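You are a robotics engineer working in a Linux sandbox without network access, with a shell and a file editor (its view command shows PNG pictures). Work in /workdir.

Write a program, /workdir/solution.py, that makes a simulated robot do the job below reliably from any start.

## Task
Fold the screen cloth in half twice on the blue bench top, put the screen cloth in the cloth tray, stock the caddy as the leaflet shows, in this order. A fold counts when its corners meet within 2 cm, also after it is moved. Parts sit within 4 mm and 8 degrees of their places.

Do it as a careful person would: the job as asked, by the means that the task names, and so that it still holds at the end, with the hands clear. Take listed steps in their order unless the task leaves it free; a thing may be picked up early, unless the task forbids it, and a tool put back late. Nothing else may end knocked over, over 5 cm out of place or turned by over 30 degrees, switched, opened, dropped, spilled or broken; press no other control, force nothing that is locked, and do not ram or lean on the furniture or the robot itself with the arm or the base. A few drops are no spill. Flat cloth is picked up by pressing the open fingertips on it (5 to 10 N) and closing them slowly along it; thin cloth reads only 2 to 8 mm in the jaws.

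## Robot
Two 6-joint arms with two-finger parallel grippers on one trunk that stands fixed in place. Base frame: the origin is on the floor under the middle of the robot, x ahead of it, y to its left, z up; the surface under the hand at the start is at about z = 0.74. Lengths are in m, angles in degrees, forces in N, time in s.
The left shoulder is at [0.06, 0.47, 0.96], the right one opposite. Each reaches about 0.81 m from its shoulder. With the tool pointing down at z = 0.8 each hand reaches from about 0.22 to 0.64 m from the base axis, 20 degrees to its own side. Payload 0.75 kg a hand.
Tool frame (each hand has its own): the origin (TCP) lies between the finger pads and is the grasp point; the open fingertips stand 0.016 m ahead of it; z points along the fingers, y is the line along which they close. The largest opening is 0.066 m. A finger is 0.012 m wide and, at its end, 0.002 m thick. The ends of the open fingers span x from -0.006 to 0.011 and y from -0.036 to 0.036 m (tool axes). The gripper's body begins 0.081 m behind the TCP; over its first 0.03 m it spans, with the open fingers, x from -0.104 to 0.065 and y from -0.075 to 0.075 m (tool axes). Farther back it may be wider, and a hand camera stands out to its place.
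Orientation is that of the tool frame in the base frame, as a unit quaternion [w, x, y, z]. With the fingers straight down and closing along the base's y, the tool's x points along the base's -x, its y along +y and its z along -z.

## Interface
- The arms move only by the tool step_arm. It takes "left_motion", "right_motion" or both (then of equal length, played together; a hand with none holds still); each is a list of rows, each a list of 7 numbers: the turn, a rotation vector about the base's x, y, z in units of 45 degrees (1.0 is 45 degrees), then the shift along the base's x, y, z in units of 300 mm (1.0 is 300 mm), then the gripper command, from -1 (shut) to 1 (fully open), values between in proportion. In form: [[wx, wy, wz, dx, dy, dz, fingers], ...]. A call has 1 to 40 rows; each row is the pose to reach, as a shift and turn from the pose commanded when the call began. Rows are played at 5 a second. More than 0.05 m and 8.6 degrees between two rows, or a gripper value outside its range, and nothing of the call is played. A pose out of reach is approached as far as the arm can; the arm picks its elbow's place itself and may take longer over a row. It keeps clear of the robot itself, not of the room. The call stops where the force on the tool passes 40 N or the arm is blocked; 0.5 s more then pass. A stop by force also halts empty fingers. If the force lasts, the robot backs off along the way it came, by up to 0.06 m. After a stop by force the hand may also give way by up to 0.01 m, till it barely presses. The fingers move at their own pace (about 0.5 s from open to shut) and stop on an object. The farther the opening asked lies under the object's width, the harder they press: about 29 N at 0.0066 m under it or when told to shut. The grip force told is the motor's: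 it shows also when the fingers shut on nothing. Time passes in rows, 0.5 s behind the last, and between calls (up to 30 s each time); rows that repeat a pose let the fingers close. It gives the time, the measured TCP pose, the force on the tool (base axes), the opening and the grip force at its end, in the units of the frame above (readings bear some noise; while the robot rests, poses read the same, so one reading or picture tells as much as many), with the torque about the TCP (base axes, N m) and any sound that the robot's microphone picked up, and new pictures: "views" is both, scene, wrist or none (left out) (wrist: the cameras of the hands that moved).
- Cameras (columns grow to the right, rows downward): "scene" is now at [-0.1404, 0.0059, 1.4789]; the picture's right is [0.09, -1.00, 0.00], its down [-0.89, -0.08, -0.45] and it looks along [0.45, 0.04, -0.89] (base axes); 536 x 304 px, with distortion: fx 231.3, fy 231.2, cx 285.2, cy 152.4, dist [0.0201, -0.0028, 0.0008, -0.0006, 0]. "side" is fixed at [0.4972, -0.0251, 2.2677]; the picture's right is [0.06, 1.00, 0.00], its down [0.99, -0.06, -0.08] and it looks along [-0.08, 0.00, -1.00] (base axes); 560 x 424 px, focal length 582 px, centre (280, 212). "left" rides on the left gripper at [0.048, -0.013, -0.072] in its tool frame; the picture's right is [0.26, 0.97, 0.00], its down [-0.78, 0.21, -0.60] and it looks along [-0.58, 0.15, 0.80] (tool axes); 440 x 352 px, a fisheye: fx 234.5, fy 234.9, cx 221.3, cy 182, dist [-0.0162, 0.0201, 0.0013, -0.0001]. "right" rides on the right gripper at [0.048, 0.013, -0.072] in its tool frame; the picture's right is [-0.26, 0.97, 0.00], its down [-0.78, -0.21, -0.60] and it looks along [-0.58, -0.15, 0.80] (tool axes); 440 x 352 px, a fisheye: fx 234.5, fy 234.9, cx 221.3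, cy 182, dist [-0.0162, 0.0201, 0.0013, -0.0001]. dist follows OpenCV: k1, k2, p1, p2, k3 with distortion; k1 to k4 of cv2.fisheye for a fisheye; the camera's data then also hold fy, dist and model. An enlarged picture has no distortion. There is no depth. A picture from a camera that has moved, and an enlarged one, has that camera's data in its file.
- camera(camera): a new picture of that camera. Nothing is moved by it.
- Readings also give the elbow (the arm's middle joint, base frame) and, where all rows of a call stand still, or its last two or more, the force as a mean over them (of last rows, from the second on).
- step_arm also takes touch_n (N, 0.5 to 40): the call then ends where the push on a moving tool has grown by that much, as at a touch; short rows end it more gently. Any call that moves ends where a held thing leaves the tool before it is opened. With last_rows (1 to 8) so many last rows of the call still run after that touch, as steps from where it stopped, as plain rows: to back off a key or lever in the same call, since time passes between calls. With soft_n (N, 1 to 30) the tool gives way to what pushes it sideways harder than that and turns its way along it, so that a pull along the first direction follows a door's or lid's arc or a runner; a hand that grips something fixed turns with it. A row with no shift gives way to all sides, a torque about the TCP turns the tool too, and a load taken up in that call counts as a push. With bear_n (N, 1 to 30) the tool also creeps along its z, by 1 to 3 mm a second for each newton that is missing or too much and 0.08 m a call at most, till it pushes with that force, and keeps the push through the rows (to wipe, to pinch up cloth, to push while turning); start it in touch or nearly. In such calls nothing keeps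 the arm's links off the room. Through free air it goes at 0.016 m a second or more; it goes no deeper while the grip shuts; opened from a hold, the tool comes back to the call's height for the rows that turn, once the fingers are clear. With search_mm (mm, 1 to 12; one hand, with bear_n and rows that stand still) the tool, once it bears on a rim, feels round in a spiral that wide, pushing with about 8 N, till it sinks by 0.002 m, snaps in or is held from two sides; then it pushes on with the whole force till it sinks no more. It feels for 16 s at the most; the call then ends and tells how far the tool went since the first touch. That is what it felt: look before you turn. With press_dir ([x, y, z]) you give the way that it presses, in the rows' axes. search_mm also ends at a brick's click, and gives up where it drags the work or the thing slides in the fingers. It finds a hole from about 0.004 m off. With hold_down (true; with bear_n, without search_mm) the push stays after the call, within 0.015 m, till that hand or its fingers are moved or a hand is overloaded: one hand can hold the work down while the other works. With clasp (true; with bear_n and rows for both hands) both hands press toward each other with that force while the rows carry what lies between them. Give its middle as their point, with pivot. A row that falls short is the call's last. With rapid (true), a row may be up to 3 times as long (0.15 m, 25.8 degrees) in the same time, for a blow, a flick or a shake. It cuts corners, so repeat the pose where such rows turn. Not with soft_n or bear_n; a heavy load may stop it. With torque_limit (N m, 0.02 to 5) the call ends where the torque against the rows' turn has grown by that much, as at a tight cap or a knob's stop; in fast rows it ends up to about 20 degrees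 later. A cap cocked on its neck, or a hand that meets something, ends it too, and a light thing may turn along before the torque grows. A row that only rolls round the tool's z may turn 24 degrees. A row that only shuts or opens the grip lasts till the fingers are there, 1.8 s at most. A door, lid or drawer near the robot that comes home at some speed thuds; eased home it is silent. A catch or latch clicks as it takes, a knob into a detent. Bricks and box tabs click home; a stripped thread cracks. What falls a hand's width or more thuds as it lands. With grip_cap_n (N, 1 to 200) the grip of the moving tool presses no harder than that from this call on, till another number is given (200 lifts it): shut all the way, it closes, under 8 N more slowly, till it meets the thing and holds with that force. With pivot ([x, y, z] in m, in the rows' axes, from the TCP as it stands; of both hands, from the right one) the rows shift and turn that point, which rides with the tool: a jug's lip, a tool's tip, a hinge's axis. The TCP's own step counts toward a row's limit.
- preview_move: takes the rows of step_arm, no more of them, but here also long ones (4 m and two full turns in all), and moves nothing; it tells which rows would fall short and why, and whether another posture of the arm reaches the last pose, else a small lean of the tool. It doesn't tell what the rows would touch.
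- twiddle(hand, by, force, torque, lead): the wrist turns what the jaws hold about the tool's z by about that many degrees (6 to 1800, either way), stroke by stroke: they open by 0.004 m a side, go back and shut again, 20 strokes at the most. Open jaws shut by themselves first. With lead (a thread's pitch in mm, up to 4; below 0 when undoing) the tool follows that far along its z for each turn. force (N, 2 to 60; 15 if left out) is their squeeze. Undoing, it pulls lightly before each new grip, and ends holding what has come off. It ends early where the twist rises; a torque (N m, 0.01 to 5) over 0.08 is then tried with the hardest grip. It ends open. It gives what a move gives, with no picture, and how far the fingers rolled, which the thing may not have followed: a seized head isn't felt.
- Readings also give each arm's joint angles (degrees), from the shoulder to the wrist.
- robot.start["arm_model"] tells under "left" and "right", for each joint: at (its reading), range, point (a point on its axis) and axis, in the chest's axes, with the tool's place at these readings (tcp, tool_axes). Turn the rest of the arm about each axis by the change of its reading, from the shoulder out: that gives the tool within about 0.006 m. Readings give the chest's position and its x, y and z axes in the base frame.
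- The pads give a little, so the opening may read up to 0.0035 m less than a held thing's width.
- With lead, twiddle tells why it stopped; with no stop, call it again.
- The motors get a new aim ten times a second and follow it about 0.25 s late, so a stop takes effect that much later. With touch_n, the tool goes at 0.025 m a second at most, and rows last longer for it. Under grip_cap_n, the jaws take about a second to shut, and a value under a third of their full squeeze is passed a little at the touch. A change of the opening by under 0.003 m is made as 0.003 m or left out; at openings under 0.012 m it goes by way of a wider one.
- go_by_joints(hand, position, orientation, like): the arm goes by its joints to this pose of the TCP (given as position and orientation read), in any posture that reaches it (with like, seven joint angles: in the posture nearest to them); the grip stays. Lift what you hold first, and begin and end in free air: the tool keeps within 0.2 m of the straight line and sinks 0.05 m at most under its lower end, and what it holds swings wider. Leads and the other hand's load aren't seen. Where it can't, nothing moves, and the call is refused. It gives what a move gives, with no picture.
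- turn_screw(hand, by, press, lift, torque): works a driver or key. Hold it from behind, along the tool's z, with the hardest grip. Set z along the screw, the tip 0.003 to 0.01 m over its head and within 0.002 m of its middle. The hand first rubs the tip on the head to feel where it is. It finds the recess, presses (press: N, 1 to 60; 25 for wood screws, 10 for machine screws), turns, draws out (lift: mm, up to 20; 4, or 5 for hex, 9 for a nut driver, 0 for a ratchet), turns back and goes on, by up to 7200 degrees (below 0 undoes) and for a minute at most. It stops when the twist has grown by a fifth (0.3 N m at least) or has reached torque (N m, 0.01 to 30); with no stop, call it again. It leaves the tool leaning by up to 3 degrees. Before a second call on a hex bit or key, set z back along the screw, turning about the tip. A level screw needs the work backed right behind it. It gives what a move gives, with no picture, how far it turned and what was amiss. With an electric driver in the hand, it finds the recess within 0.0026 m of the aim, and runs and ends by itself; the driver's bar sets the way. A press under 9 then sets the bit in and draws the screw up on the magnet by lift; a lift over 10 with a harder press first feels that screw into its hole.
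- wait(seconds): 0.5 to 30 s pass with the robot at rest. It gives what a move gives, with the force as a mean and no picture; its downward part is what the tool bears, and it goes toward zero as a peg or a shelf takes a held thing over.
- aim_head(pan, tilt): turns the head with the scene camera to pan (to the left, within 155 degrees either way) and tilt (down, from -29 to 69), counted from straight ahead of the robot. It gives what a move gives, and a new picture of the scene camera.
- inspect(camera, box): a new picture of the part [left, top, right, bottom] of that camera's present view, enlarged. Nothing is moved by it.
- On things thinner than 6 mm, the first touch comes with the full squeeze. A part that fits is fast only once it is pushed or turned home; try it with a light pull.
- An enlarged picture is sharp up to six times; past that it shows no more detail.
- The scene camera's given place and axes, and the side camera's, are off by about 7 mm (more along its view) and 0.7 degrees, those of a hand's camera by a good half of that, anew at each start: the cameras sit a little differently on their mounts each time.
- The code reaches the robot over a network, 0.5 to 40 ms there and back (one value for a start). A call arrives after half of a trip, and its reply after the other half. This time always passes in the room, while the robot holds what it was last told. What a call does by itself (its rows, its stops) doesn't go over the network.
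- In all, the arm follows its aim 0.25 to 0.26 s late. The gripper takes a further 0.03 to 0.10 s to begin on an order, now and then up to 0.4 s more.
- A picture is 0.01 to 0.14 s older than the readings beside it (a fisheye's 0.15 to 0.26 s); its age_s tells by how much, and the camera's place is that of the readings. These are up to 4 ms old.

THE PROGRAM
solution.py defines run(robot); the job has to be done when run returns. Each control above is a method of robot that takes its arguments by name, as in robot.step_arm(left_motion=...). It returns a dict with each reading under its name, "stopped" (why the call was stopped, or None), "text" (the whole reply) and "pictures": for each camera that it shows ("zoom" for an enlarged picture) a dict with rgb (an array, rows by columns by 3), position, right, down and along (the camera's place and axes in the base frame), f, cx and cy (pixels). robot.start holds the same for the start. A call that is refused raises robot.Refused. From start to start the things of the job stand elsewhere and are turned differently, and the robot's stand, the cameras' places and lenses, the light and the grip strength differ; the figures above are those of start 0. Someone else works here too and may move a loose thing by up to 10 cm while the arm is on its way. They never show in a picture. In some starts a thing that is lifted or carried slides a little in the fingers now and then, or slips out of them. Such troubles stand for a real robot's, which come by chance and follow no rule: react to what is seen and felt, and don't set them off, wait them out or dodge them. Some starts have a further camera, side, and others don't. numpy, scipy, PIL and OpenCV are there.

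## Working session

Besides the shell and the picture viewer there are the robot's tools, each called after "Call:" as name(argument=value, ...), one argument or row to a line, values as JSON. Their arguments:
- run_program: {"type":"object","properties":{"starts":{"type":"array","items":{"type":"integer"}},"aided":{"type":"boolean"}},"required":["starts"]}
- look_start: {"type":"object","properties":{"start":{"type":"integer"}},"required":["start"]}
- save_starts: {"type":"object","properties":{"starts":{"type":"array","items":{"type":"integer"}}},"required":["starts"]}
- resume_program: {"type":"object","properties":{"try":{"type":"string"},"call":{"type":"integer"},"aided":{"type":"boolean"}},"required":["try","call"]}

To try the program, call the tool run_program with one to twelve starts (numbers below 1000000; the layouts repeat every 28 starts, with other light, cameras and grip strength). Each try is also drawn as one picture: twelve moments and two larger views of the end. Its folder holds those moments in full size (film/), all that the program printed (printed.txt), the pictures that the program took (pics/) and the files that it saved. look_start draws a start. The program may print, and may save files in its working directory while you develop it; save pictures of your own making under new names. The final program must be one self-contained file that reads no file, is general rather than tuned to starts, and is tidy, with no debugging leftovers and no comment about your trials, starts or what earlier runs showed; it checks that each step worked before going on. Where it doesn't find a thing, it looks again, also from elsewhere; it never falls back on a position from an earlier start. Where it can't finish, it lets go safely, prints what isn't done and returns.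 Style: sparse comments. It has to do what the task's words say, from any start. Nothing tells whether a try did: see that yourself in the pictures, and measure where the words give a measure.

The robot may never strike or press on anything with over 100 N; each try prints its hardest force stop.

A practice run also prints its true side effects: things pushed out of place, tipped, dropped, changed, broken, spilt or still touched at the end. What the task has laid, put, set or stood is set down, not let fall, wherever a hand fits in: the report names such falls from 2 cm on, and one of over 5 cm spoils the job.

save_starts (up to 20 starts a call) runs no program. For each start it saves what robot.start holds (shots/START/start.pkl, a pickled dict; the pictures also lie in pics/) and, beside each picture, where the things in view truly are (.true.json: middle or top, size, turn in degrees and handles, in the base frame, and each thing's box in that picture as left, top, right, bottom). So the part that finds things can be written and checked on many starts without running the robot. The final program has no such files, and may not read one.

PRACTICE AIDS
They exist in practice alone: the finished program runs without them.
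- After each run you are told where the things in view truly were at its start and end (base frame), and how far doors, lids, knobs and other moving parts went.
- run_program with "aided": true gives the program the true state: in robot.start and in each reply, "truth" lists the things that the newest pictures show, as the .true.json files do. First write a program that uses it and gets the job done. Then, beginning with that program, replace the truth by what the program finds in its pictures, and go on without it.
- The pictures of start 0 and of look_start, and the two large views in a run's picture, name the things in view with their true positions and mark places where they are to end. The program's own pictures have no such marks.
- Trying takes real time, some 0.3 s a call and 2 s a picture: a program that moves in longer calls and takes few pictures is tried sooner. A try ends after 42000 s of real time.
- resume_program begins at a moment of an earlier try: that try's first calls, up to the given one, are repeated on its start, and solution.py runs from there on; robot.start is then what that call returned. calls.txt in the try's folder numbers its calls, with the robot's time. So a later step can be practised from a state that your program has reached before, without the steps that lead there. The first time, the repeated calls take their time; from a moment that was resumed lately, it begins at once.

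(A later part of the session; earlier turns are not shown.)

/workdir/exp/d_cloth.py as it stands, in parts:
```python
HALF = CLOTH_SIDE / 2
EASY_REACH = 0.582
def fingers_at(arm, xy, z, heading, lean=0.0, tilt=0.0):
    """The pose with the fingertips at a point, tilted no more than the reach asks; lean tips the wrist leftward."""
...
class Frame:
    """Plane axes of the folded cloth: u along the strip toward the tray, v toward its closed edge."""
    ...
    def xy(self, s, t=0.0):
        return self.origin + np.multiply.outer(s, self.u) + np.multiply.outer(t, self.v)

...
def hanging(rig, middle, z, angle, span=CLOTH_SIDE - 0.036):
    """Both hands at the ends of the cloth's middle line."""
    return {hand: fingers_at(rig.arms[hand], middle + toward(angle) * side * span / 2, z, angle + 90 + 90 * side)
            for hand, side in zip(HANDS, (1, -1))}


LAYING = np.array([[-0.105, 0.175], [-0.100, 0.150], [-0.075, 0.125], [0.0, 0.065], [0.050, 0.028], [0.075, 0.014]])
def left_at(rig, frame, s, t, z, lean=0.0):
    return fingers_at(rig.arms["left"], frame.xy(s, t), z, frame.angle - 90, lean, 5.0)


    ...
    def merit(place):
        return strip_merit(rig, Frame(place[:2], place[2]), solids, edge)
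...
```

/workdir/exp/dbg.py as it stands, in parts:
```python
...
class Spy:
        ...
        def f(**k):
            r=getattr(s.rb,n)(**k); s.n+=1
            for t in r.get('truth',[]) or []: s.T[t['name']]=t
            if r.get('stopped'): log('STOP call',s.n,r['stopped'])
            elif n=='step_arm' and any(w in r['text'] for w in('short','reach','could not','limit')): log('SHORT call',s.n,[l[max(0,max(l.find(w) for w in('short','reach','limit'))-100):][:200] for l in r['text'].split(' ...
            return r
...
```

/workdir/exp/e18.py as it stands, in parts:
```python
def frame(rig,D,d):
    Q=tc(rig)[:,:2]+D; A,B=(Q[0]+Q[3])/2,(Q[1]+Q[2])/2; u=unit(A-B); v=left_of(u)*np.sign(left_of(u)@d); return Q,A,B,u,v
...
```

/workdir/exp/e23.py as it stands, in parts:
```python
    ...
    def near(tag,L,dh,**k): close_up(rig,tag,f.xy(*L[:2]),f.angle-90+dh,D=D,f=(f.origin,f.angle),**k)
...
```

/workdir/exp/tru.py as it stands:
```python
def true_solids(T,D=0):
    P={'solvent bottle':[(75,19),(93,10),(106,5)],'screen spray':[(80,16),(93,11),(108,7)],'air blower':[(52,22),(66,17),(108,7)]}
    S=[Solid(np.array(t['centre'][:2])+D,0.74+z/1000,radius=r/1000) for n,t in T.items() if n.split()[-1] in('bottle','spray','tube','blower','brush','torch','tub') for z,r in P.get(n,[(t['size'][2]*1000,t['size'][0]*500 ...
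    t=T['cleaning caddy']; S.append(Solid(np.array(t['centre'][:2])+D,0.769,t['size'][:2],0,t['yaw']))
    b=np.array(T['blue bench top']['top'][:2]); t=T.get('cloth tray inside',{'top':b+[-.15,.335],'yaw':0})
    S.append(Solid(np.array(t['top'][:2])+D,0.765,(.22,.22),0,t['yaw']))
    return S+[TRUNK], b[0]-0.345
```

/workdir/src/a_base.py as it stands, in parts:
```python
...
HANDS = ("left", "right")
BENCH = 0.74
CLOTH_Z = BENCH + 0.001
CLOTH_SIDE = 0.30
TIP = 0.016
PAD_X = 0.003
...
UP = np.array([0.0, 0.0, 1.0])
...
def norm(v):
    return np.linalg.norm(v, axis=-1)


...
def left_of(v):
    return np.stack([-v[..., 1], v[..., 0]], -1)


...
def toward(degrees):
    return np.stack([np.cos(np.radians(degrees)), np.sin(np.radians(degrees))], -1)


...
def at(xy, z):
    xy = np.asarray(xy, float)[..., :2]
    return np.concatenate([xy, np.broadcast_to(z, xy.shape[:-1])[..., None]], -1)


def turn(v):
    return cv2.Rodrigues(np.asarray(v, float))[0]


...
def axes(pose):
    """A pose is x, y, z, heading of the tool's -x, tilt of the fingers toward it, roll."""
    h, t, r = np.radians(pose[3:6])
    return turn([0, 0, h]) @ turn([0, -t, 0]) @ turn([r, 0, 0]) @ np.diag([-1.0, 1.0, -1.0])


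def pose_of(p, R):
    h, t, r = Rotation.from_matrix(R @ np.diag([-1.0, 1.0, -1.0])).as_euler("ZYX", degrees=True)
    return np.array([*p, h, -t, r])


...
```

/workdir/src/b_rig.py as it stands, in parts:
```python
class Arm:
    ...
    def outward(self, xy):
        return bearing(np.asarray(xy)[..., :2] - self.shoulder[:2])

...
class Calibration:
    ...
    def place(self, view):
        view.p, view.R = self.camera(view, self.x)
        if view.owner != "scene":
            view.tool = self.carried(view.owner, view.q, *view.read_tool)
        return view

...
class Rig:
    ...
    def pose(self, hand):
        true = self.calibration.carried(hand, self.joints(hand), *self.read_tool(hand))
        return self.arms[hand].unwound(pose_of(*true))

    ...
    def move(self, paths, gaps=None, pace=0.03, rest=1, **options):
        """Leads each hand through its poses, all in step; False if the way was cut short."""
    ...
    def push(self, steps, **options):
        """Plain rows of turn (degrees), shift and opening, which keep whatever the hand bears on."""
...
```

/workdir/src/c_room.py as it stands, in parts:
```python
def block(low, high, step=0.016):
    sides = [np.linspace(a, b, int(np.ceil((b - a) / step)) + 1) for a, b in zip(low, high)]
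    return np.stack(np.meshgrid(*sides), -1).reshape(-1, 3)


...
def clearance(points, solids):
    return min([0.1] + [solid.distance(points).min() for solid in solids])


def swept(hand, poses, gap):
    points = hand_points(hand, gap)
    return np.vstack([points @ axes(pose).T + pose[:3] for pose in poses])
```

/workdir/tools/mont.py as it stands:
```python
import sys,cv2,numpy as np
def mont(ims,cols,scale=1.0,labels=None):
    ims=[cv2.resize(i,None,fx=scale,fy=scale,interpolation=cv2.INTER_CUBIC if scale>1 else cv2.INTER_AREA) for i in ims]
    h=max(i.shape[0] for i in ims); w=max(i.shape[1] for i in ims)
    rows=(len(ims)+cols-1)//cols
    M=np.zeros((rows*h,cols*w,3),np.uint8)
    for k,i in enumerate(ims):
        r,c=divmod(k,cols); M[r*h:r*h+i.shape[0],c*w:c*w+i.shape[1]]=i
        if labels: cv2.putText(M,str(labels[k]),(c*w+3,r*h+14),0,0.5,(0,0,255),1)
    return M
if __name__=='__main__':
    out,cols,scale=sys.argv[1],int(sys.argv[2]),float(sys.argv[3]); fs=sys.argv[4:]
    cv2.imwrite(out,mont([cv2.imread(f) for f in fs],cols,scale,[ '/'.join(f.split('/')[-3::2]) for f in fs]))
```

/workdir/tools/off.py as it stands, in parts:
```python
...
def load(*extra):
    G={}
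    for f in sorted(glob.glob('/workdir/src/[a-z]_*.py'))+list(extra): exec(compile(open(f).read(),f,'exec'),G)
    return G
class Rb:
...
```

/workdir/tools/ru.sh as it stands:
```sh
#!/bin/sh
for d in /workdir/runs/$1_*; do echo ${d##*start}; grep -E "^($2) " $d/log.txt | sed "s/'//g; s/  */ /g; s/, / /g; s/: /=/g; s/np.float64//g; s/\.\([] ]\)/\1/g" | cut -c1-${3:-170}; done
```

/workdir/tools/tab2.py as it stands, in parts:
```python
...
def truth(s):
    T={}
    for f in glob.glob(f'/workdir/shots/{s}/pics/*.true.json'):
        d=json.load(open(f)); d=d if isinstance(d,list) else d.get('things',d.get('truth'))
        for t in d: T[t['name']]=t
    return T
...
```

View /workdir/v/m.png

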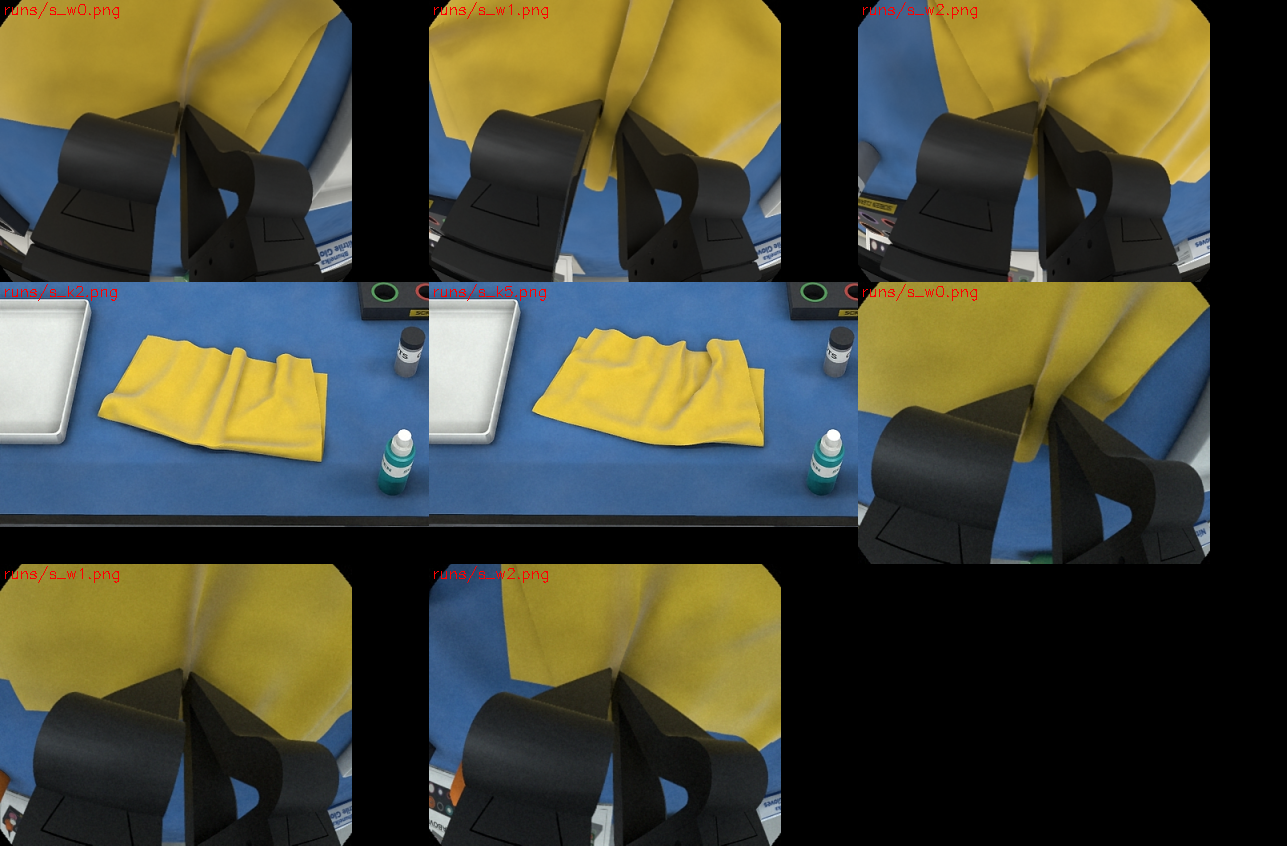

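```bash
cd /workdir; cat tools/off.py tools/tab2.py | head -60; python3 - <<'EOF'
import sys; sys.path.insert(0,'tools')
import numpy as np
from tab2 import truth
for s in range(28):
    T=truth(s); b=T['blue bench top']['top']; c=T['screen cloth']['centre']
    P=[(t['centre'][0],t['centre'][1],t['size'][2]) for n,t in T.items() if n.split()[-1] in('bottle','spray','tube','blower','brush','torch','tub')]
    P.sort(key=lambda p:-p[1])
    print(s,'edge %.2f tray y %.2f cloth (%.2f %.2f)'%(b[0]-.345,b[1]+.335,c[0],c[1]),' '.join('(%.2f %.2f h%.0f)'%(x,y,h*1000) for x,y,h in P[:3]))
EOF
```

```text
import sys,pickle,glob,time; sys.path.insert(0,'/workdir/tools')
from tab2 import truth
def load(*extra):
    G={}
    for f in sorted(glob.glob('/workdir/src/[a-z]_*.py'))+list(extra): exec(compile(open(f).read(),f,'exec'),G)
    return G
class Rb:
    def __init__(s,n): s.start=pickle.load(open(f'/workdir/shots/{n}/start.pkl','rb'))
def views(G,run,start):
    K=pickle.load(open(f'/workdir/runs/{run}_start{start}/keep.pkl','rb'))
    for k in K.values():
        v=G['View'].__new__(G['View']); v.__dict__.update(k['view']); v.rgb=v.rgb.astype('float32'); k['view']=v
    return K
import json,glob,numpy as np
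np.set_printoptions(precision=2,suppress=True,linewidth=200)
def truth(s):
    T={}
    for f in glob.glob(f'/workdir/shots/{s}/pics/*.true.json'):
        d=json.load(open(f)); d=d if isinstance(d,list) else d.get('things',d.get('truth'))
        for t in d: T[t['name']]=t
    return T
if __name__=='__main__':
  for s in range(28):
    T=truth(s); C=np.array(T['screen cloth']['own_corners'])[:,:2]; c=C.mean(0)
    L=(C[0]+C[3])/2; R=(C[1]+C[2])/2; e=(R-L)/np.linalg.norm(R-L); L=L+e*.016; R=R-e*.016
    P=[(np.linalg.norm(np.array(t['centre'][:2])-R),n) for n,t in T.items() if n.split()[-1] in('bottle','spray','tube','blower','brush','torch','tub')]
    b=T['blue bench top']; bc=b.get('centre',b.get('top')); g=lambda n:(lambda t:t.get('centre',t.get('top',[0,0])))(T.get(n,{})); tr=g('cloth tray inside'); ca=g('cleaning caddy')
    ymax=max(t['centre'][1] for n,t in T.items() if n.split()[-1] in('bottle','spray','tube','blower','brush','torch','tub'))
    print(s,'c',c,'yaw %3.0f'%(np.degrees(np.arctan2(e[1],e[0]))+90),'reach L %.2f R %.2f'%(np.linalg.norm(L-[.06,.47]),np.linalg.norm(R-[.06,-.47])),'part %.3f'%min(P)[0],'ymax %.2f'%ymax,'edge %.2f'%(bc[0]-.345),'tray',np.array(tr[:2]),'caddy',np.array(ca[:2]))
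0 edge 0.24 tray y 0.36 cloth (0.46 0.05) (0.42 -0.14 h108) (0.35 -0.15 h80) (0.37 -0.20 h108)
1 edge 0.24 tray y 0.36 cloth (0.45 0.07) (0.28 -0.14 h108) (0.44 -0.18 h70) (0.41 -0.25 h108)
2 edge 0.24 tray y 0.31 cloth (0.48 -0.01) (0.37 -0.21 h58) (0.43 -0.28 h80) (0.30 -0.28 h108)
3 edge 0.24 tray y 0.31 cloth (0.46 0.02) (0.30 -0.21 h108) (0.36 -0.22 h108) (0.43 -0.28 h86)
4 edge 0.19 tray y 0.46 cloth (0.41 0.16) (0.48 -0.03 h108) (0.26 -0.04 h84) (0.21 -0.11 h106)
5 edge 0.29 tray y 0.31 cloth (0.52 -0.01) (0.39 -0.20 h108) (0.49 -0.20 h106) (0.49 -0.33 h108)
6 edge 0.24 tray y 0.41 cloth (0.44 0.12) (0.28 -0.07 h84) (0.42 -0.09 h108) (0.33 -0.10 h70)
7 edge 0.19 tray y 0.31 cloth (0.42 0.01) (0.27 -0.19 h58) (0.33 -0.22 h70) (0.50 -0.22 h80)
8 edge 0.24 tray y 0.41 cloth (0.48 0.10) (0.42 -0.09 h106) (0.37 -0.11 h70) (0.37 -0.18 h80)
9 edge 0.24 tray y 0.36 cloth (0.48 0.06) (0.28 -0.11 h80) (0.36 -0.14 h58) (0.34 -0.22 h108)
10 edge 0.24 tray y 0.41 cloth (0.43 0.12) (0.27 -0.04 h58) (0.32 -0.11 h80) (0.44 -0.13 h108)
11 edge 0.19 tray y 0.51 cloth (0.40 0.20) (0.22 -0.01 h80) (0.25 -0.11 h108) (0.25 -0.18 h108)
12 edge 0.19 tray y 0.46 cloth (0.35 0.15) (0.34 -0.04 h58) (0.22 -0.15 h84) (0.34 -0.16 h80)
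13 edge 0.19 tray y 0.46 cloth (0.43 0.15) (0.34 -0.08 h106) (0.23 -0.10 h86) (0.34 -0.17 h70)
14 edge 0.19 tray y 0.46 cloth (0.37 0.15) (0.21 -0.01 h86) (0.36 -0.04 h108) (0.22 -0.10 h80)
15 edge 0.24 tray y 0.36 cloth (0.47 0.06) (0.35 -0.14 h108) (0.43 -0.20 h70) (0.28 -0.20 h58)
16 edge 0.24 tray y 0.41 cloth (0.41 0.09) (0.38 -0.10 h108) (0.45 -0.13 h84) (0.28 -0.18 h70)
17 edge 0.19 tray y 0.36 cloth (0.40 0.07) (0.44 -0.14 h86) (0.23 -0.20 h108) (0.35 -0.23 h84)
18 edge 0.24 tray y 0.41 cloth (0.49 0.11) (0.34 -0.11 h86) (0.45 -0.12 h84) (0.39 -0.17 h58)
19 edge 0.24 tray y 0.41 cloth (0.41 0.12) (0.29 -0.10 h86) (0.39 -0.11 h58) (0.45 -0.14 h80)
20 edge 0.19 tray y 0.36 cloth (0.37 0.07) (0.31 -0.15 h108) (0.34 -0.21 h108) (0.23 -0.29 h86)
21 edge 0.19 tray y 0.51 cloth (0.41 0.21) (0.40 -0.01 h106) (0.25 -0.04 h58) (0.31 -0.07 h80)
22 edge 0.24 tray y 0.31 cloth (0.41 0.01) (0.37 -0.19 h108) (0.30 -0.26 h84) (0.37 -0.27 h58)
23 edge 0.24 tray y 0.41 cloth (0.46 0.10) (0.38 -0.08 h86) (0.31 -0.09 h70) (0.32 -0.16 h84)
24 edge 0.24 tray y 0.41 cloth (0.42 0.12) (0.37 -0.08 h86) (0.41 -0.14 h108) (0.31 -0.23 h58)
25 edge 0.19 tray y 0.36 cloth (0.44 0.02) (0.34 -0.15 h58) (0.26 -0.16 h106) (0.28 -0.26 h86)
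26 edge 0.29 tray y 0.36 cloth (0.48 0.06) (0.65 -0.11 h80) (0.37 -0.15 h58) (0.46 -0.19 h70)
27 edge 0.19 tray y 0.36 cloth (0.39 0.07) (0.33 -0.17 h84) (0.22 -0.25 h58) (0.35 -0.26 h86)
```

View /workdir/v/layouts.png

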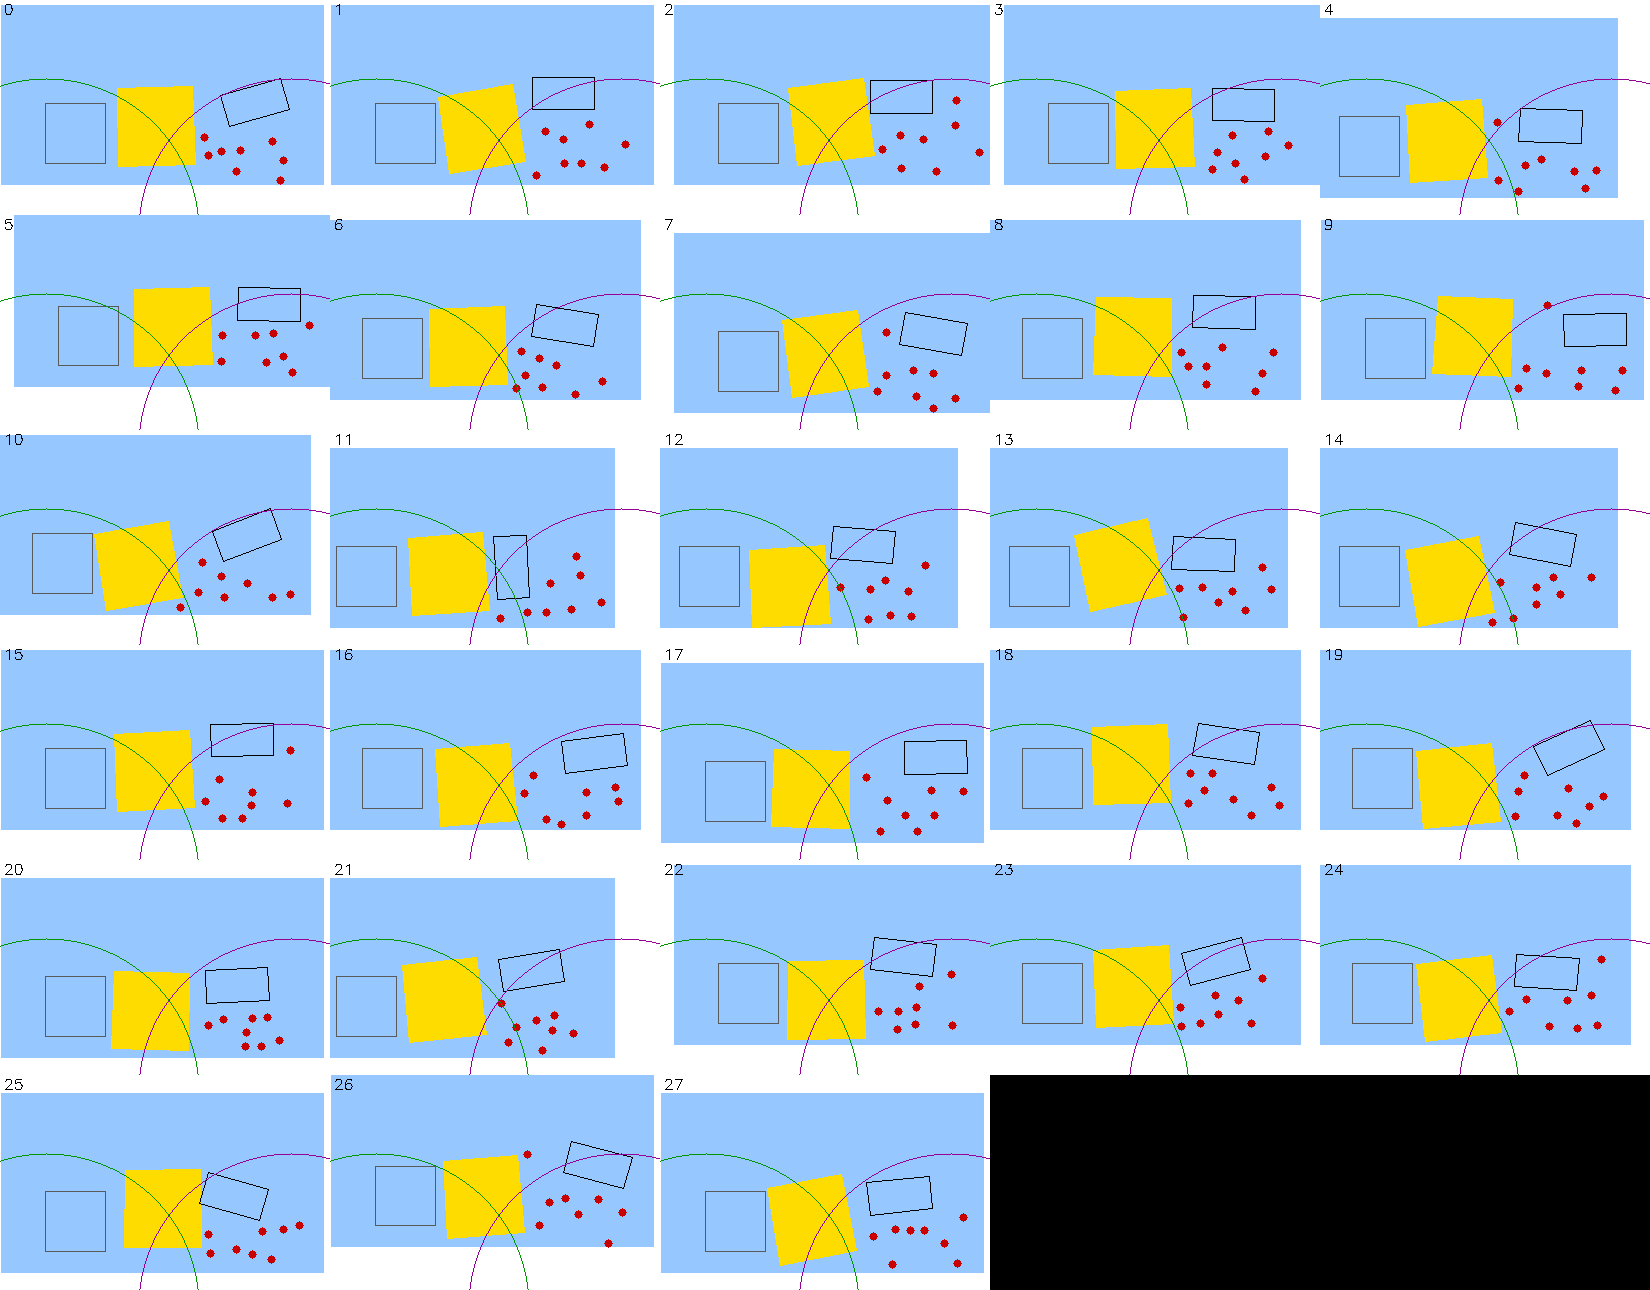

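```bash
cd /workdir && cat exp/e25.py; ls runs/032_start54/*.png; tools/ru.sh 032 'T' 120; python3 tools/mont.py v/m.png 4 0.75 $(for s in 54 31 47 29; do ls runs/032_start$s/s_hang*.png runs/032_start$s/s_half*.png runs/032_start$s/s_held*.png runs/032_start$s/s_g.png -tr; done)
```

```text
def run(robot):
    rng=np.random.default_rng(START+25); ch=lambda *a:a[rng.integers(len(a))]
    rig,C,D=begin(robot); S,edge=true_solids(rig.robot.T,D); F=Frame(C.mean(0),bearing(C[0]+C[3]-C[1]-C[2]))
    f,m=plan_strip(rig,C.mean(0),S,edge); g=first_fold(rig,(C[0]+C[3])/2-F.v*0.003,(C[1]+C[2])/2-F.v*0.003,f,gap=0.04,force=8)
    rig.move({h:[rig.pose(h)+[0,0.1*s,0.05,0,0,0],PARK[h]] for h,s in zip(HANDS,(1,-1))},pace=0.04)
    def look(tag,r=0.17,s=0,I=[0,1,2,3]):
        keep(rig,tag,rig.zoom(box(f.xy(s),r)),D=D,f=(f.origin,f.angle),I=I); t=rig.robot.T['screen cloth']; Q=tc(rig)[I]; L=np.c_[f.local(Q[:,:2]+D),Q[:,2]-0.741]; R=(L-L[0]*[1,1,0])*1000
        return L,' '.join('(%.0f %.0f %.0f)'%tuple(r) for r in R[1:])+' max %.0f top %.0f len %.0f'%(1000*norm(Q[:,None]-Q).max(),t['top_z']*1000-740,1000*(L[:,0].mean()-f.local(t['centre'][:2]+D)[0]))
    L,_=look('c'); o=lambda L:'%s %s'%(((L[3]-L[0])[:2]*1000).round(),((L[2]-L[1])[:2]*1000).round()); log('T f1',o(L))
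    if not g or np.abs(np.r_[L[3]-L[0],L[2]-L[1]]).max()>0.02: return
    for n in range(3):
        roll,force=ch(2,3.5),ch(4,8); end=L[[0,3],0].max(); t0=L[[0,3],1].mean(); held=take_end(rig,f,end,t0+0.072,1,roll=roll,force=force); log('T take',roll,force,rig.gap('left'),(1000*(held-[end,t0])).round())
        if 0.0027<rig.gap('left')<0.0072: break
        rig.push({'left':[0,0,0,0,0,-0.008,0]}); unroll(rig,f.u,0.064); aside(rig); L,_=look('c'); log('T again',o(L))
    tray=S[-2]; goal=Frame([f.origin[0]+0.01,tray.centre[1]-0.19],90); lay_half(rig,f,held,goal,0.241); f=goal; I=[2,1,0,3]
    L,txt=look('half',0.13,-0.07,I); log('T half',(L[:2]*1000).round().ravel())
    low,op=ch(0.010,0.02),ch(0.035,0.064); lay_back(rig,f,L[:2,0].mean()-0.055,L[:2,1].mean()+0.072,low,op); aside(rig)
    L,txt=look('g',0.11,-0.075,I); log('T f2',low,op,txt)
    if np.ptp(L[:,:2],axis=0).max()>0.04: return
    held=take_end(rig,f,L[:,0].max(),L[:,1].mean()+0.072,1,roll=5,ramp=4,lead=0.006,force=6,off=0.005); g0=rig.gap('left')
    goal=Frame(tray.centre+[0,0.08-(L[:,0].max()-held[0])],90); g=carry_over(rig,f,held,goal); f=Frame(tray.centre,90)
    rig.move({'left':PARK['left']+[0,0.15,0,0,0,0]}); L,txt=look('j',0.13,0,I); log('T tray',g0,g,txt)
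runs/032_start54/film.png
runs/032_start54/s_a.png
runs/032_start54/s_c.png
runs/032_start54/s_g.png
runs/032_start54/s_half.png
runs/032_start54/s_hang.png
runs/032_start54/s_held.png
runs/032_start54/s_left0.png
runs/032_start54/s_left1.png
runs/032_start54/s_left2.png
runs/032_start54/s_left3.png
runs/032_start54/s_lefth.png
runs/032_start54/s_right0.png
runs/032_start54/s_right1.png
runs/032_start54/s_right2.png
runs/032_start54/s_right3.png
runs/032_start54/s_righth.png
31
T f1 [ -4 -10] [-1 -6]
T take 2 8 0.0029 [-68 69]
T hang 0.0031 [ 51 -43 271 -9 -69 1 21 -80 11 64 -37 265]
T half [ 6 -91 0 1 -54 0]
T f2 0.01 0.035 (2 37 1) (-27 36 15) (-20 39 18) max 47 top 33 len 69
T tray 0.0097 0.0081 (49 -1 4) (6 -8 26) (8 -23 27) max 52 top 43 len 58
37
T f1 [-3 -5] [-2 -1]
T take 2 8 0.0034 [-65 69]
T hang 0.0034 [ 53 -37 274 -14 -76 1 -10 -97 15 44 -40 299]
T half [-13 -93 0 -11 -73 0]
T f2 0.02 0.064 (-12 21 0) (-31 36 5) (-19 42 10) max 48 top 47 len 53
38
T f1 [ -5 -10] [-3 -3]
T take 2 8 0.0088 [-66 71]
T again [ 0 -18] [ 1 -3]
T take 3.5 8 0.0086 [-23 71]
T again [ 3 -13] [ 1 -3]
T take 3.5 4 0.0076 [-66 70]
T again [ 1 -15] [ 1 -3]
T hang 0.0644 [ 4 -48 1 -268 7 1 -268 4 3 0 -62 1]
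T half [-273 -1 2 -273 2 0]
T f2 0.02 0.064 (0 3 0) (272 -52 0) (268 -66 0) max 278 top 35 len -17
43
T f1 [-4 -7] [-3 -2]
T take 2 4 0.0034 [-68 71]
T hang 0.0034 [ 57 -37 266 -3 -60 1 12 -81 8 67 -37 265]
T half [ 7 -84 0 -8 -61 0]
T f2 0.02 0.064 (-18 24 0) (-39 33 3) (-27 38 4) max 51 top 35 len 48
T tray 0.0061 0.0058 (-6 41 6) (-55 26 13) (-43 15 6) max 61 top 53 len 45
45
T f1 [-4 -7] [-2 -5]
T take 3.5 4 0.003 [-67 70]
T hang 0.003 [ 50 -48 263 2 -66 1 19 -72 8 52 -48 264]
T half [ 8 -82 0 7 -60 0]
T f2 0.01 0.064 (5 24 0) (-18 29 13) (-7 25 15) max 37 top 36 len 75
T tray 0.0092 0.0041 (79 -54 4) (40 -65 14) (44 -72 10) max 96 top 43 len 55
47
T f1 [-2 -6] [ 0 -8]
T take 3.5 8 0.0062 [-66 69]
T hang 0.0046 [ 50 -42 260 -33 -61 1 -31 -68 2 51 -48 263]
T half [-34 -65 2 -32 -62 0]
T f2 0.02 0.035 (2 3 0) (-19 20 4) (-24 19 9) max 32 top 26 len 41
T tray 0.0051 0.0049 (32 0 4) (59 22 29) (47 20 31) max 68 top 36 len 16
54
T f1 [-3 -6] [-1 -7]
T take 2 8 0.0033 [-67 69]
T hang 0.003 [ 46 -53 254 18 -21 9 5 -51 2 62 -30 256]
T half [-21 -62 0 -4 -57 0]
T f2 0.02 0.035 (17 5 0) (-41 24 2) (-25 53 2) max 64 top 45 len 56
55
T f1 [ -6 -11] [-4 -3]
T take 3.5 8 0.0032 [-67 71]
T hang 0.0032 [ 53 -34 259 3 -66 1 21 -68 8 57 -28 257]
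T half [-19 -79 3 1 -66 0]
T f2 0.01 0.035 (23 7 0) (-13 31 30) (-1 19 28) max 53 top 35 len 50
T tray 0.005 0.005 (3 30 4) (-72 10 25) (-66 6 27) max 80 top 54 len 62ls: cannot access 'runs/032_start29/s_hang*.png': No such file or directory
ls: cannot access 'runs/032_start29/s_half*.png': No such file or directory
ls: cannot access 'runs/032_start29/s_held*.png': No such file or directory
ls: cannot access 'runs/032_start29/s_g.png': No such file or directory
```

View /workdir/v/m.png

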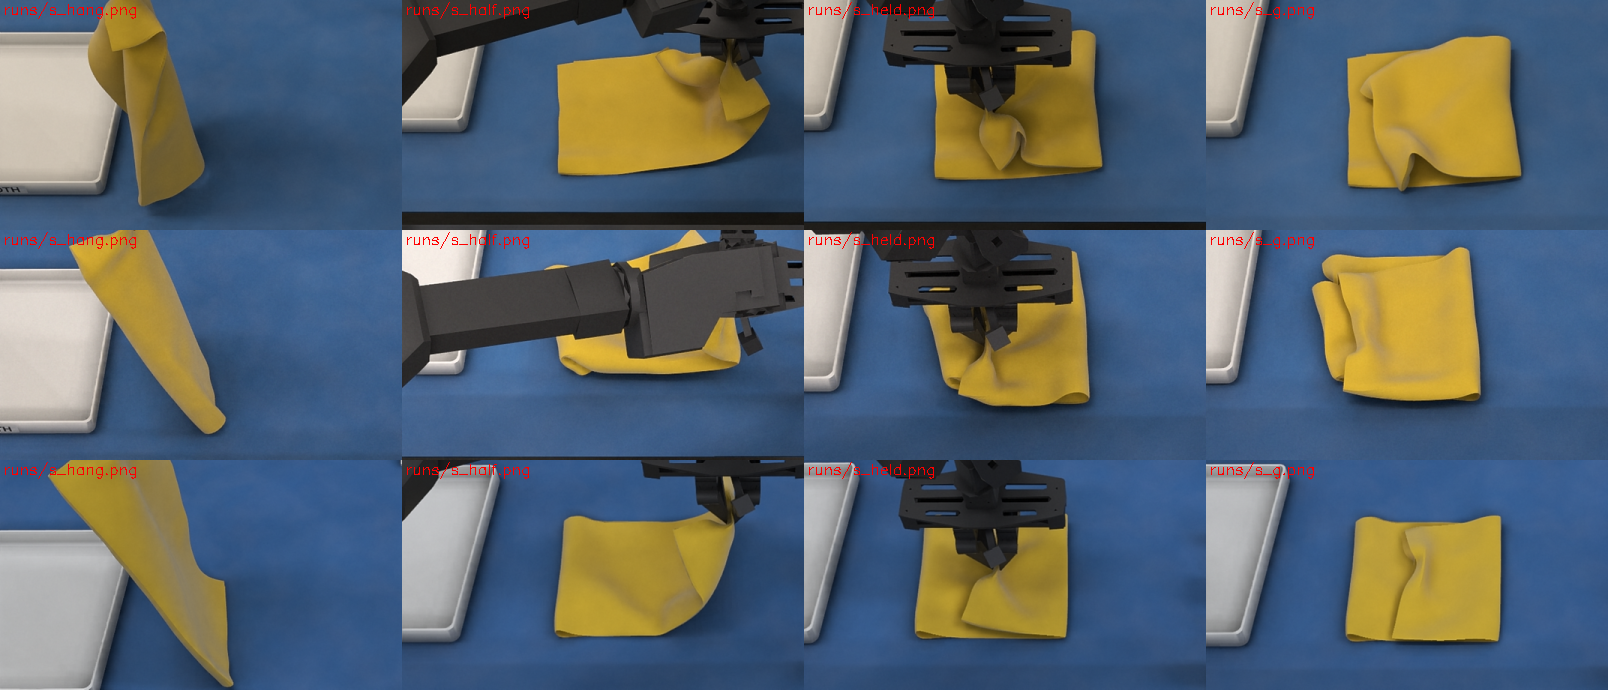

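```bash
cd /workdir && cat > exp/d_two.py <<'EOF'


ABREAST = 0.118
SPLAY = 29


def abreast(rig, frame, s, t, z, span=ABREAST, lean=0.0):
    """Both hands across the strip, splayed to clear each other; lean tips the wrists along u."""
    return {hand: fingers_at(rig.arms[hand], frame.xy(s, t + side * span / 2), z, frame.angle - 90 * side, lean * side, SPLAY)
            for hand, side in zip(HANDS, (1, -1))}


def merit_of(rig, outline, steps, solids, edge):
    """The least clearance of cloth and hands, less a toll for long reaches."""
    room = [clearance(at(outline, CLOTH_Z), solids) + 0.005, outline[:, 0].min() - edge + 0.005]
    if min(room) < 0.005:
        return min(room) - 1
    toll = 0
    for gap, free, stations in steps():
        for hand in stations[0]:
            poses = [station[hand] for station in stations]
            room.append(clearance(swept(hand, poses, gap), solids))
            toll += max(0, max(pose[4] for pose in poses) - free) ** 2 * 3e-5
            toll += max(0, max(map(rig.arms[hand].stretch, poses)) - EASY_REACH)
    return min(*room, 0.03) - toll


def strip_merit(rig, frame, solids, edge):
    outline = frame.xy(*block([-HALF - 0.008, -0.08, 0], [HALF, 0.075, 0], 0.02)[:, :2].T)
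    return merit_of(rig, outline, lambda: [
        (0.05, 12, [hanging(rig, frame.xy(0, t), BENCH + z, frame.angle) for t, z in LAYING[[0, 3, 5]]]),
        (0.064, SPLAY, [abreast(rig, frame, s - HALF, 0, BENCH) for s in (0.027, 0.04)])], solids, edge)


def packet_merit(rig, frame, solids, edge):
    outline = frame.xy(*block([-0.012, -0.085, 0], [HALF + 0.02, 0.085, 0], 0.02)[:, :2].T)
    return merit_of(rig, outline, lambda: [
        (0.05, SPLAY, [abreast(rig, frame, s, 0, BENCH + z) for s, z in ((0, 0.295), (0.17, 0.11), (0.03, 0.01))]),
        (0.064, 12, [{"left": left_at(rig, frame, s, 0, BENCH)} for s in (0.027, 0.06)])], solids, edge)


def best_frame(merit, low, high, angles):
    def value(place):
        return merit(Frame(place[:2], place[2]))
    places = block([*low, 0], [*high, 0], 0.03)
    found = [max((place + [0, 0, angle] for place in places), key=value) for angle in angles]
    for step in (0.015, 0.008, 0.004):
        changes = block([-1] * 3, [1] * 3, 1) * [step, step, 400 * step]
        found = [max(place + changes, key=value) for place in found]
    best = max(found, key=value)
    return Frame(best[:2], best[2]), value(best)


def plan_two(rig, near, solids, edge):
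    return (best_frame(lambda f: strip_merit(rig, f, solids, edge), [0.34, near[1] - 0.06], [0.5, near[1] + 0.09], (18, 30, 42, 54)),
            best_frame(lambda f: packet_merit(rig, f, solids, edge) - 1e-4 * f.angle, [0.24, near[1] - 0.09], [0.36, near[1] + 0.06], (-30, -12, 6)))


def rake(rig, hands, way, gap, to=0.0, lead=0.0, roll=0.0, rows=8, cap=20):
    """Closes the hands so that the rear finger strokes along way while the other stays."""
    steps = []
    for part in np.r_[np.arange(1, rows + 1) / rows, 1, 1]:
        tip = at(-left_of(way), 0) * roll * part
        shift = at(way * ((gap - to) / 2 * part + lead * min(1, 3 * part)), 0) + np.cross(np.radians(tip), TIP * UP)
        steps.append([*tip, *shift, gap + (to - gap) * part])
    return rig.push(dict.fromkeys(hands, steps), grip_cap_n=cap)


def together(rig, stations, gaps=None, **options):
    return rig.move({hand: [station[hand] for station in stations] for hand in stations[0]}, gaps, **options)
EOF
cat > tools/pl2.py <<'EOF'
from off import *
import numpy as np
G=load('/workdir/exp/d_cloth.py','/workdir/exp/d_two.py','/workdir/exp/tru.py')
for n in range(int(sys.argv[1]),28,2):
    T=truth(n); rig=G['Rig'](Rb(n)); S,edge=G['true_solids'](T); t=time.time()
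    (f,m),(g,k)=G['plan_two'](rig,np.array(T['screen cloth']['centre'][:2]),S,edge)
    tl=lambda st:[max(s[h][4] for s in st) for h in('left','right')]
    print(n,'strip %.3f %.3f %.0f m %.0f'%(*f.origin,f.angle,m*1000),'lay tilt %.0f %.0f'%tuple(tl([G['hanging'](rig,f.xy(0,t),.74+z,f.angle) for t,z in G['LAYING']])),'grasp %.0f %.0f'%tuple(tl([G['abreast'](rig,f,-.11,0,.74)])),'| packet %.3f %.3f %.0f m %.0f'%(*g.origin,g.angle,k*1000),'%.0fs'%(time.time()-t),flush=True)
EOF
cd tools; (python3 pl2.py 0 > /tmp/a0 & python3 pl2.py 1 > /tmp/a1; wait); sort -n /tmp/a0 /tmp/a1
```

```text
0 strip 0.393 0.072 65 m -45 lay tilt 40 -0 grasp 29 29 | packet 0.322 0.113 -30 m 33 7s
1 strip 0.397 0.080 65 m -37 lay tilt 40 -0 grasp 29 29 | packet 0.322 0.116 -30 m 33 7s
2 strip 0.401 0.030 65 m -55 lay tilt 40 -0 grasp 29 29 | packet 0.311 0.071 -24 m 32 7s
3 strip 0.401 0.030 65 m -55 lay tilt 40 -0 grasp 29 29 | packet 0.311 0.067 -24 m 32 7s
4 strip 0.379 0.105 63 m -23 lay tilt 2 -0 grasp 29 29 | packet 0.330 0.165 -36 m 33 8s
5 strip 0.435 0.030 65 m -87 lay tilt 40 -0 grasp 29 29 | packet 0.345 0.038 -12 m 31 7s
6 strip 0.393 0.077 65 m -39 lay tilt 40 -0 grasp 29 29 | packet 0.326 0.145 -33 m 33 7s
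7 strip 0.348 0.029 65 m -42 lay tilt 20 -0 grasp 29 29 | packet 0.311 0.070 -24 m 32 8s
8 strip 0.393 0.083 65 m -42 lay tilt 40 -0 grasp 29 29 | packet 0.322 0.120 -30 m 33 7s
9 strip 0.397 0.082 65 m -37 lay tilt 40 -0 grasp 29 29 | packet 0.319 0.104 -29 m 33 7s
10 strip 0.393 0.093 63 m -42 lay tilt 40 -0 grasp 29 29 | packet 0.330 0.152 -34 m 33 7s
11 strip 0.371 0.177 44 m -32 lay tilt -0 17 grasp 29 29 | packet 0.315 0.187 -24 m 31 8s
12 strip 0.379 0.152 52 m -31 lay tilt -0 5 grasp 29 29 | packet 0.330 0.155 -34 m 33 8s
13 strip 0.379 0.154 53 m -30 lay tilt -0 5 grasp 29 29 | packet 0.330 0.154 -34 m 33 8s
14 strip 0.371 0.156 50 m -31 lay tilt -0 7 grasp 29 29 | packet 0.334 0.164 -35 m 33 8s
15 strip 0.397 0.080 65 m -37 lay tilt 40 -0 grasp 29 29 | packet 0.319 0.102 -29 m 33 7s
16 strip 0.393 0.115 58 m -60 lay tilt 40 -0 grasp 29 29 | packet 0.326 0.130 -32 m 33 7s
17 strip 0.360 0.064 65 m -31 lay tilt 7 -0 grasp 29 29 | packet 0.322 0.116 -30 m 33 8s
18 strip 0.393 0.085 65 m -36 lay tilt 40 -0 grasp 29 29 | packet 0.326 0.141 -33 m 33 8s
19 strip 0.393 0.112 59 m -58 lay tilt 40 -0 grasp 29 29 | packet 0.326 0.139 -33 m 33 8s
20 strip 0.360 0.066 65 m -31 lay tilt 5 -0 grasp 29 29 | packet 0.319 0.103 -29 m 33 8s
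21 strip 0.371 0.156 50 m -31 lay tilt -0 7 grasp 29 29 | packet 0.308 0.179 -23 m 32 9s
22 strip 0.401 0.030 65 m -55 lay tilt 40 -0 grasp 29 29 | packet 0.311 0.067 -24 m 32 7s
23 strip 0.393 0.118 65 m -46 lay tilt 10 5 grasp 29 39 | packet 0.322 0.118 -30 m 33 7s
24 strip 0.393 0.113 65 m -42 lay tilt 17 3 grasp 29 39 | packet 0.326 0.142 -33 m 33 8s
25 strip 0.360 0.064 65 m -31 lay tilt 7 -0 grasp 29 29 | packet 0.311 0.064 -24 m 32 7s
26 strip 0.435 0.041 63 m -87 lay tilt 40 -0 grasp 29 29 | packet 0.356 0.109 -20 m 32 7s
27 strip 0.360 0.070 63 m -31 lay tilt 7 -0 grasp 29 29 | packet 0.322 0.115 -30 m 33 7s
```

```bash
cd /workdir && python3 - <<'EOF'
import re
s=open('exp/d_two.py').read()
s=s.replace('''def abreast(rig, frame, s, t, z, span=ABREAST, lean=0.0):
    """Both hands across the strip, splayed to clear each other; lean tips the wrists along u."""
    return {hand: fingers_at(rig.arms[hand], frame.xy(s, t + side * span / 2), z, frame.angle - 90 * side, lean * side, SPLAY)
''','''def fingers_at(arm, xy, z, heading, lean=0.0, tilt=0.0, level=False):
    """The pose with the fingertips at a point, inclined no more than the reach asks.

    lean tips the wrist leftward; with level, the reach may not put one fingertip over the other.
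    """
    inward = -toward(heading if level else arm.outward(xy))
    given = turn(at(toward(heading) * -np.radians(lean), 0)) @ axes([0, 0, 0, heading, tilt, 0])
    for more in np.arange(0, 46 - tilt, 1.5):
        R = turn(at(left_of(inward) * np.radians(more), 0)) @ given
        tcp = at(xy, z + 0.005 * abs(R[2, 0])) - R @ [PAD_X, 0, TIP]
        if norm(tcp - R[:, 2] * arm.hand_length - arm.shoulder) < EASY_REACH:
            break
    return pose_of(tcp, R)


def incline(pose):
    return np.degrees(np.arccos(-axes(pose)[2, 2]))


def hanging(rig, middle, z, angle, span=CLOTH_SIDE - 0.036):
    """Both hands at the ends of the cloth's middle line."""
    return {hand: fingers_at(rig.arms[hand], middle + toward(angle) * side * span / 2, z, angle + 90 + 90 * side, level=z < BENCH + 0.01)
            for hand, side in zip(HANDS, (1, -1))}


def abreast(rig, frame, s, t, z, span=ABREAST, lean=0.0):
    """Both hands across the strip, splayed to clear each other; lean tips the wrists along u."""
    return {hand: fingers_at(rig.arms[hand], frame.xy(s, t + side * span / 2), z, frame.angle - 90 * side, lean * side, SPLAY,
                             z < BENCH + 0.01)
''').replace("max(pose[4] for pose in poses) - free","max(map(incline, poses)) - free")
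open('exp/d_two.py','w').write(s)
s=open('tools/pl2.py').read().replace("max(s[h][4] for s in st)","max(G['incline'](s[h]) for s in st)"); open('tools/pl2.py','w').write(s)
EOF
cd tools; (python3 pl2.py 0 > /tmp/a0 & python3 pl2.py 1 > /tmp/a1; wait); sort -n /tmp/a0 /tmp/a1
```

```text
0 strip 0.431 0.094 7 m 9 lay tilt 36 22 grasp 29 29 | packet 0.338 0.122 -41 m 34 6s
1 strip 0.420 0.060 57 m 11 lay tilt 19 0 grasp 29 29 | packet 0.342 0.125 -41 m 34 7s
2 strip 0.423 0.011 65 m 12 lay tilt 23 0 grasp 29 29 | packet 0.330 0.067 -36 m 33 7s
3 strip 0.420 0.007 65 m 13 lay tilt 22 0 grasp 29 29 | packet 0.334 0.082 -38 m 33 7s
4 strip 0.451 0.159 27 m 15 lay tilt 26 28 grasp 29 29 | packet 0.330 0.165 -36 m 33 8s
5 strip 0.435 0.030 63 m -4 lay tilt 24 0 grasp 29 29 | packet 0.360 0.072 -21 m 32 6s
6 strip 0.427 0.130 27 m 0 lay tilt 24 18 grasp 29 29 | packet 0.338 0.138 -41 m 34 7s
7 strip 0.424 0.010 65 m 12 lay tilt 24 0 grasp 29 29 | packet 0.334 0.082 -38 m 33 8s
8 strip 0.443 0.128 14 m 9 lay tilt 32 28 grasp 29 29 | packet 0.342 0.135 -41 m 34 7s
9 strip 0.424 0.052 63 m 20 lay tilt 18 0 grasp 29 29 | packet 0.342 0.116 -41 m 34 7s
10 strip 0.446 0.119 21 m 10 lay tilt 32 21 grasp 29 29 | packet 0.348 0.145 -41 m 34 7s
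11 strip 0.427 0.179 32 m -6 lay tilt 16 28 grasp 29 29 | packet 0.319 0.183 -22 m 31 7s
12 strip 0.443 0.179 27 m 1 lay tilt 21 33 grasp 29 29 | packet 0.334 0.155 -39 m 34 7s
13 strip 0.447 0.166 24 m 7 lay tilt 24 32 grasp 29 29 | packet 0.338 0.151 -41 m 34 8s
14 strip 0.432 0.176 33 m -4 lay tilt 18 27 grasp 29 29 | packet 0.342 0.156 -41 m 34 7s
15 strip 0.431 0.057 54 m 10 lay tilt 24 0 grasp 29 29 | packet 0.338 0.114 -41 m 34 7s
16 strip 0.435 0.134 15 m 4 lay tilt 29 28 grasp 29 29 | packet 0.338 0.138 -41 m 34 6s
17 strip 0.454 0.121 22 m 14 lay tilt 33 21 grasp 29 29 | packet 0.342 0.125 -41 m 34 8s
18 strip 0.462 0.126 19 m 7 lay tilt 35 25 grasp 29 29 | packet 0.338 0.137 -41 m 34 7s
19 strip 0.443 0.128 14 m 9 lay tilt 32 28 grasp 29 29 | packet 0.338 0.135 -41 m 34 7s
20 strip 0.454 0.119 22 m 14 lay tilt 33 21 grasp 29 29 | packet 0.338 0.127 -41 m 34 7s
21 strip 0.424 0.145 39 m -4 lay tilt 18 14 grasp 29 29 | packet 0.300 0.175 -18 m 32 7s
22 strip 0.420 0.007 65 m 15 lay tilt 23 0 grasp 29 29 | packet 0.334 0.083 -38 m 33 6s
23 strip 0.439 0.145 14 m -3 lay tilt 29 33 grasp 29 29 | packet 0.338 0.137 -41 m 34 6s
24 strip 0.439 0.142 7 m -1 lay tilt 28 38 grasp 29 29 | packet 0.338 0.138 -41 m 34 6s
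25 strip 0.420 0.057 60 m 14 lay tilt 18 0 grasp 29 29 | packet 0.338 0.110 -41 m 34 7s
26 strip 0.447 0.060 57 m 8 lay tilt 25 0 grasp 29 29 | packet 0.371 0.128 -32 m 33 6s
27 strip 0.450 0.116 21 m 14 lay tilt 33 21 grasp 29 29 | packet 0.342 0.124 -41 m 34 7s
```

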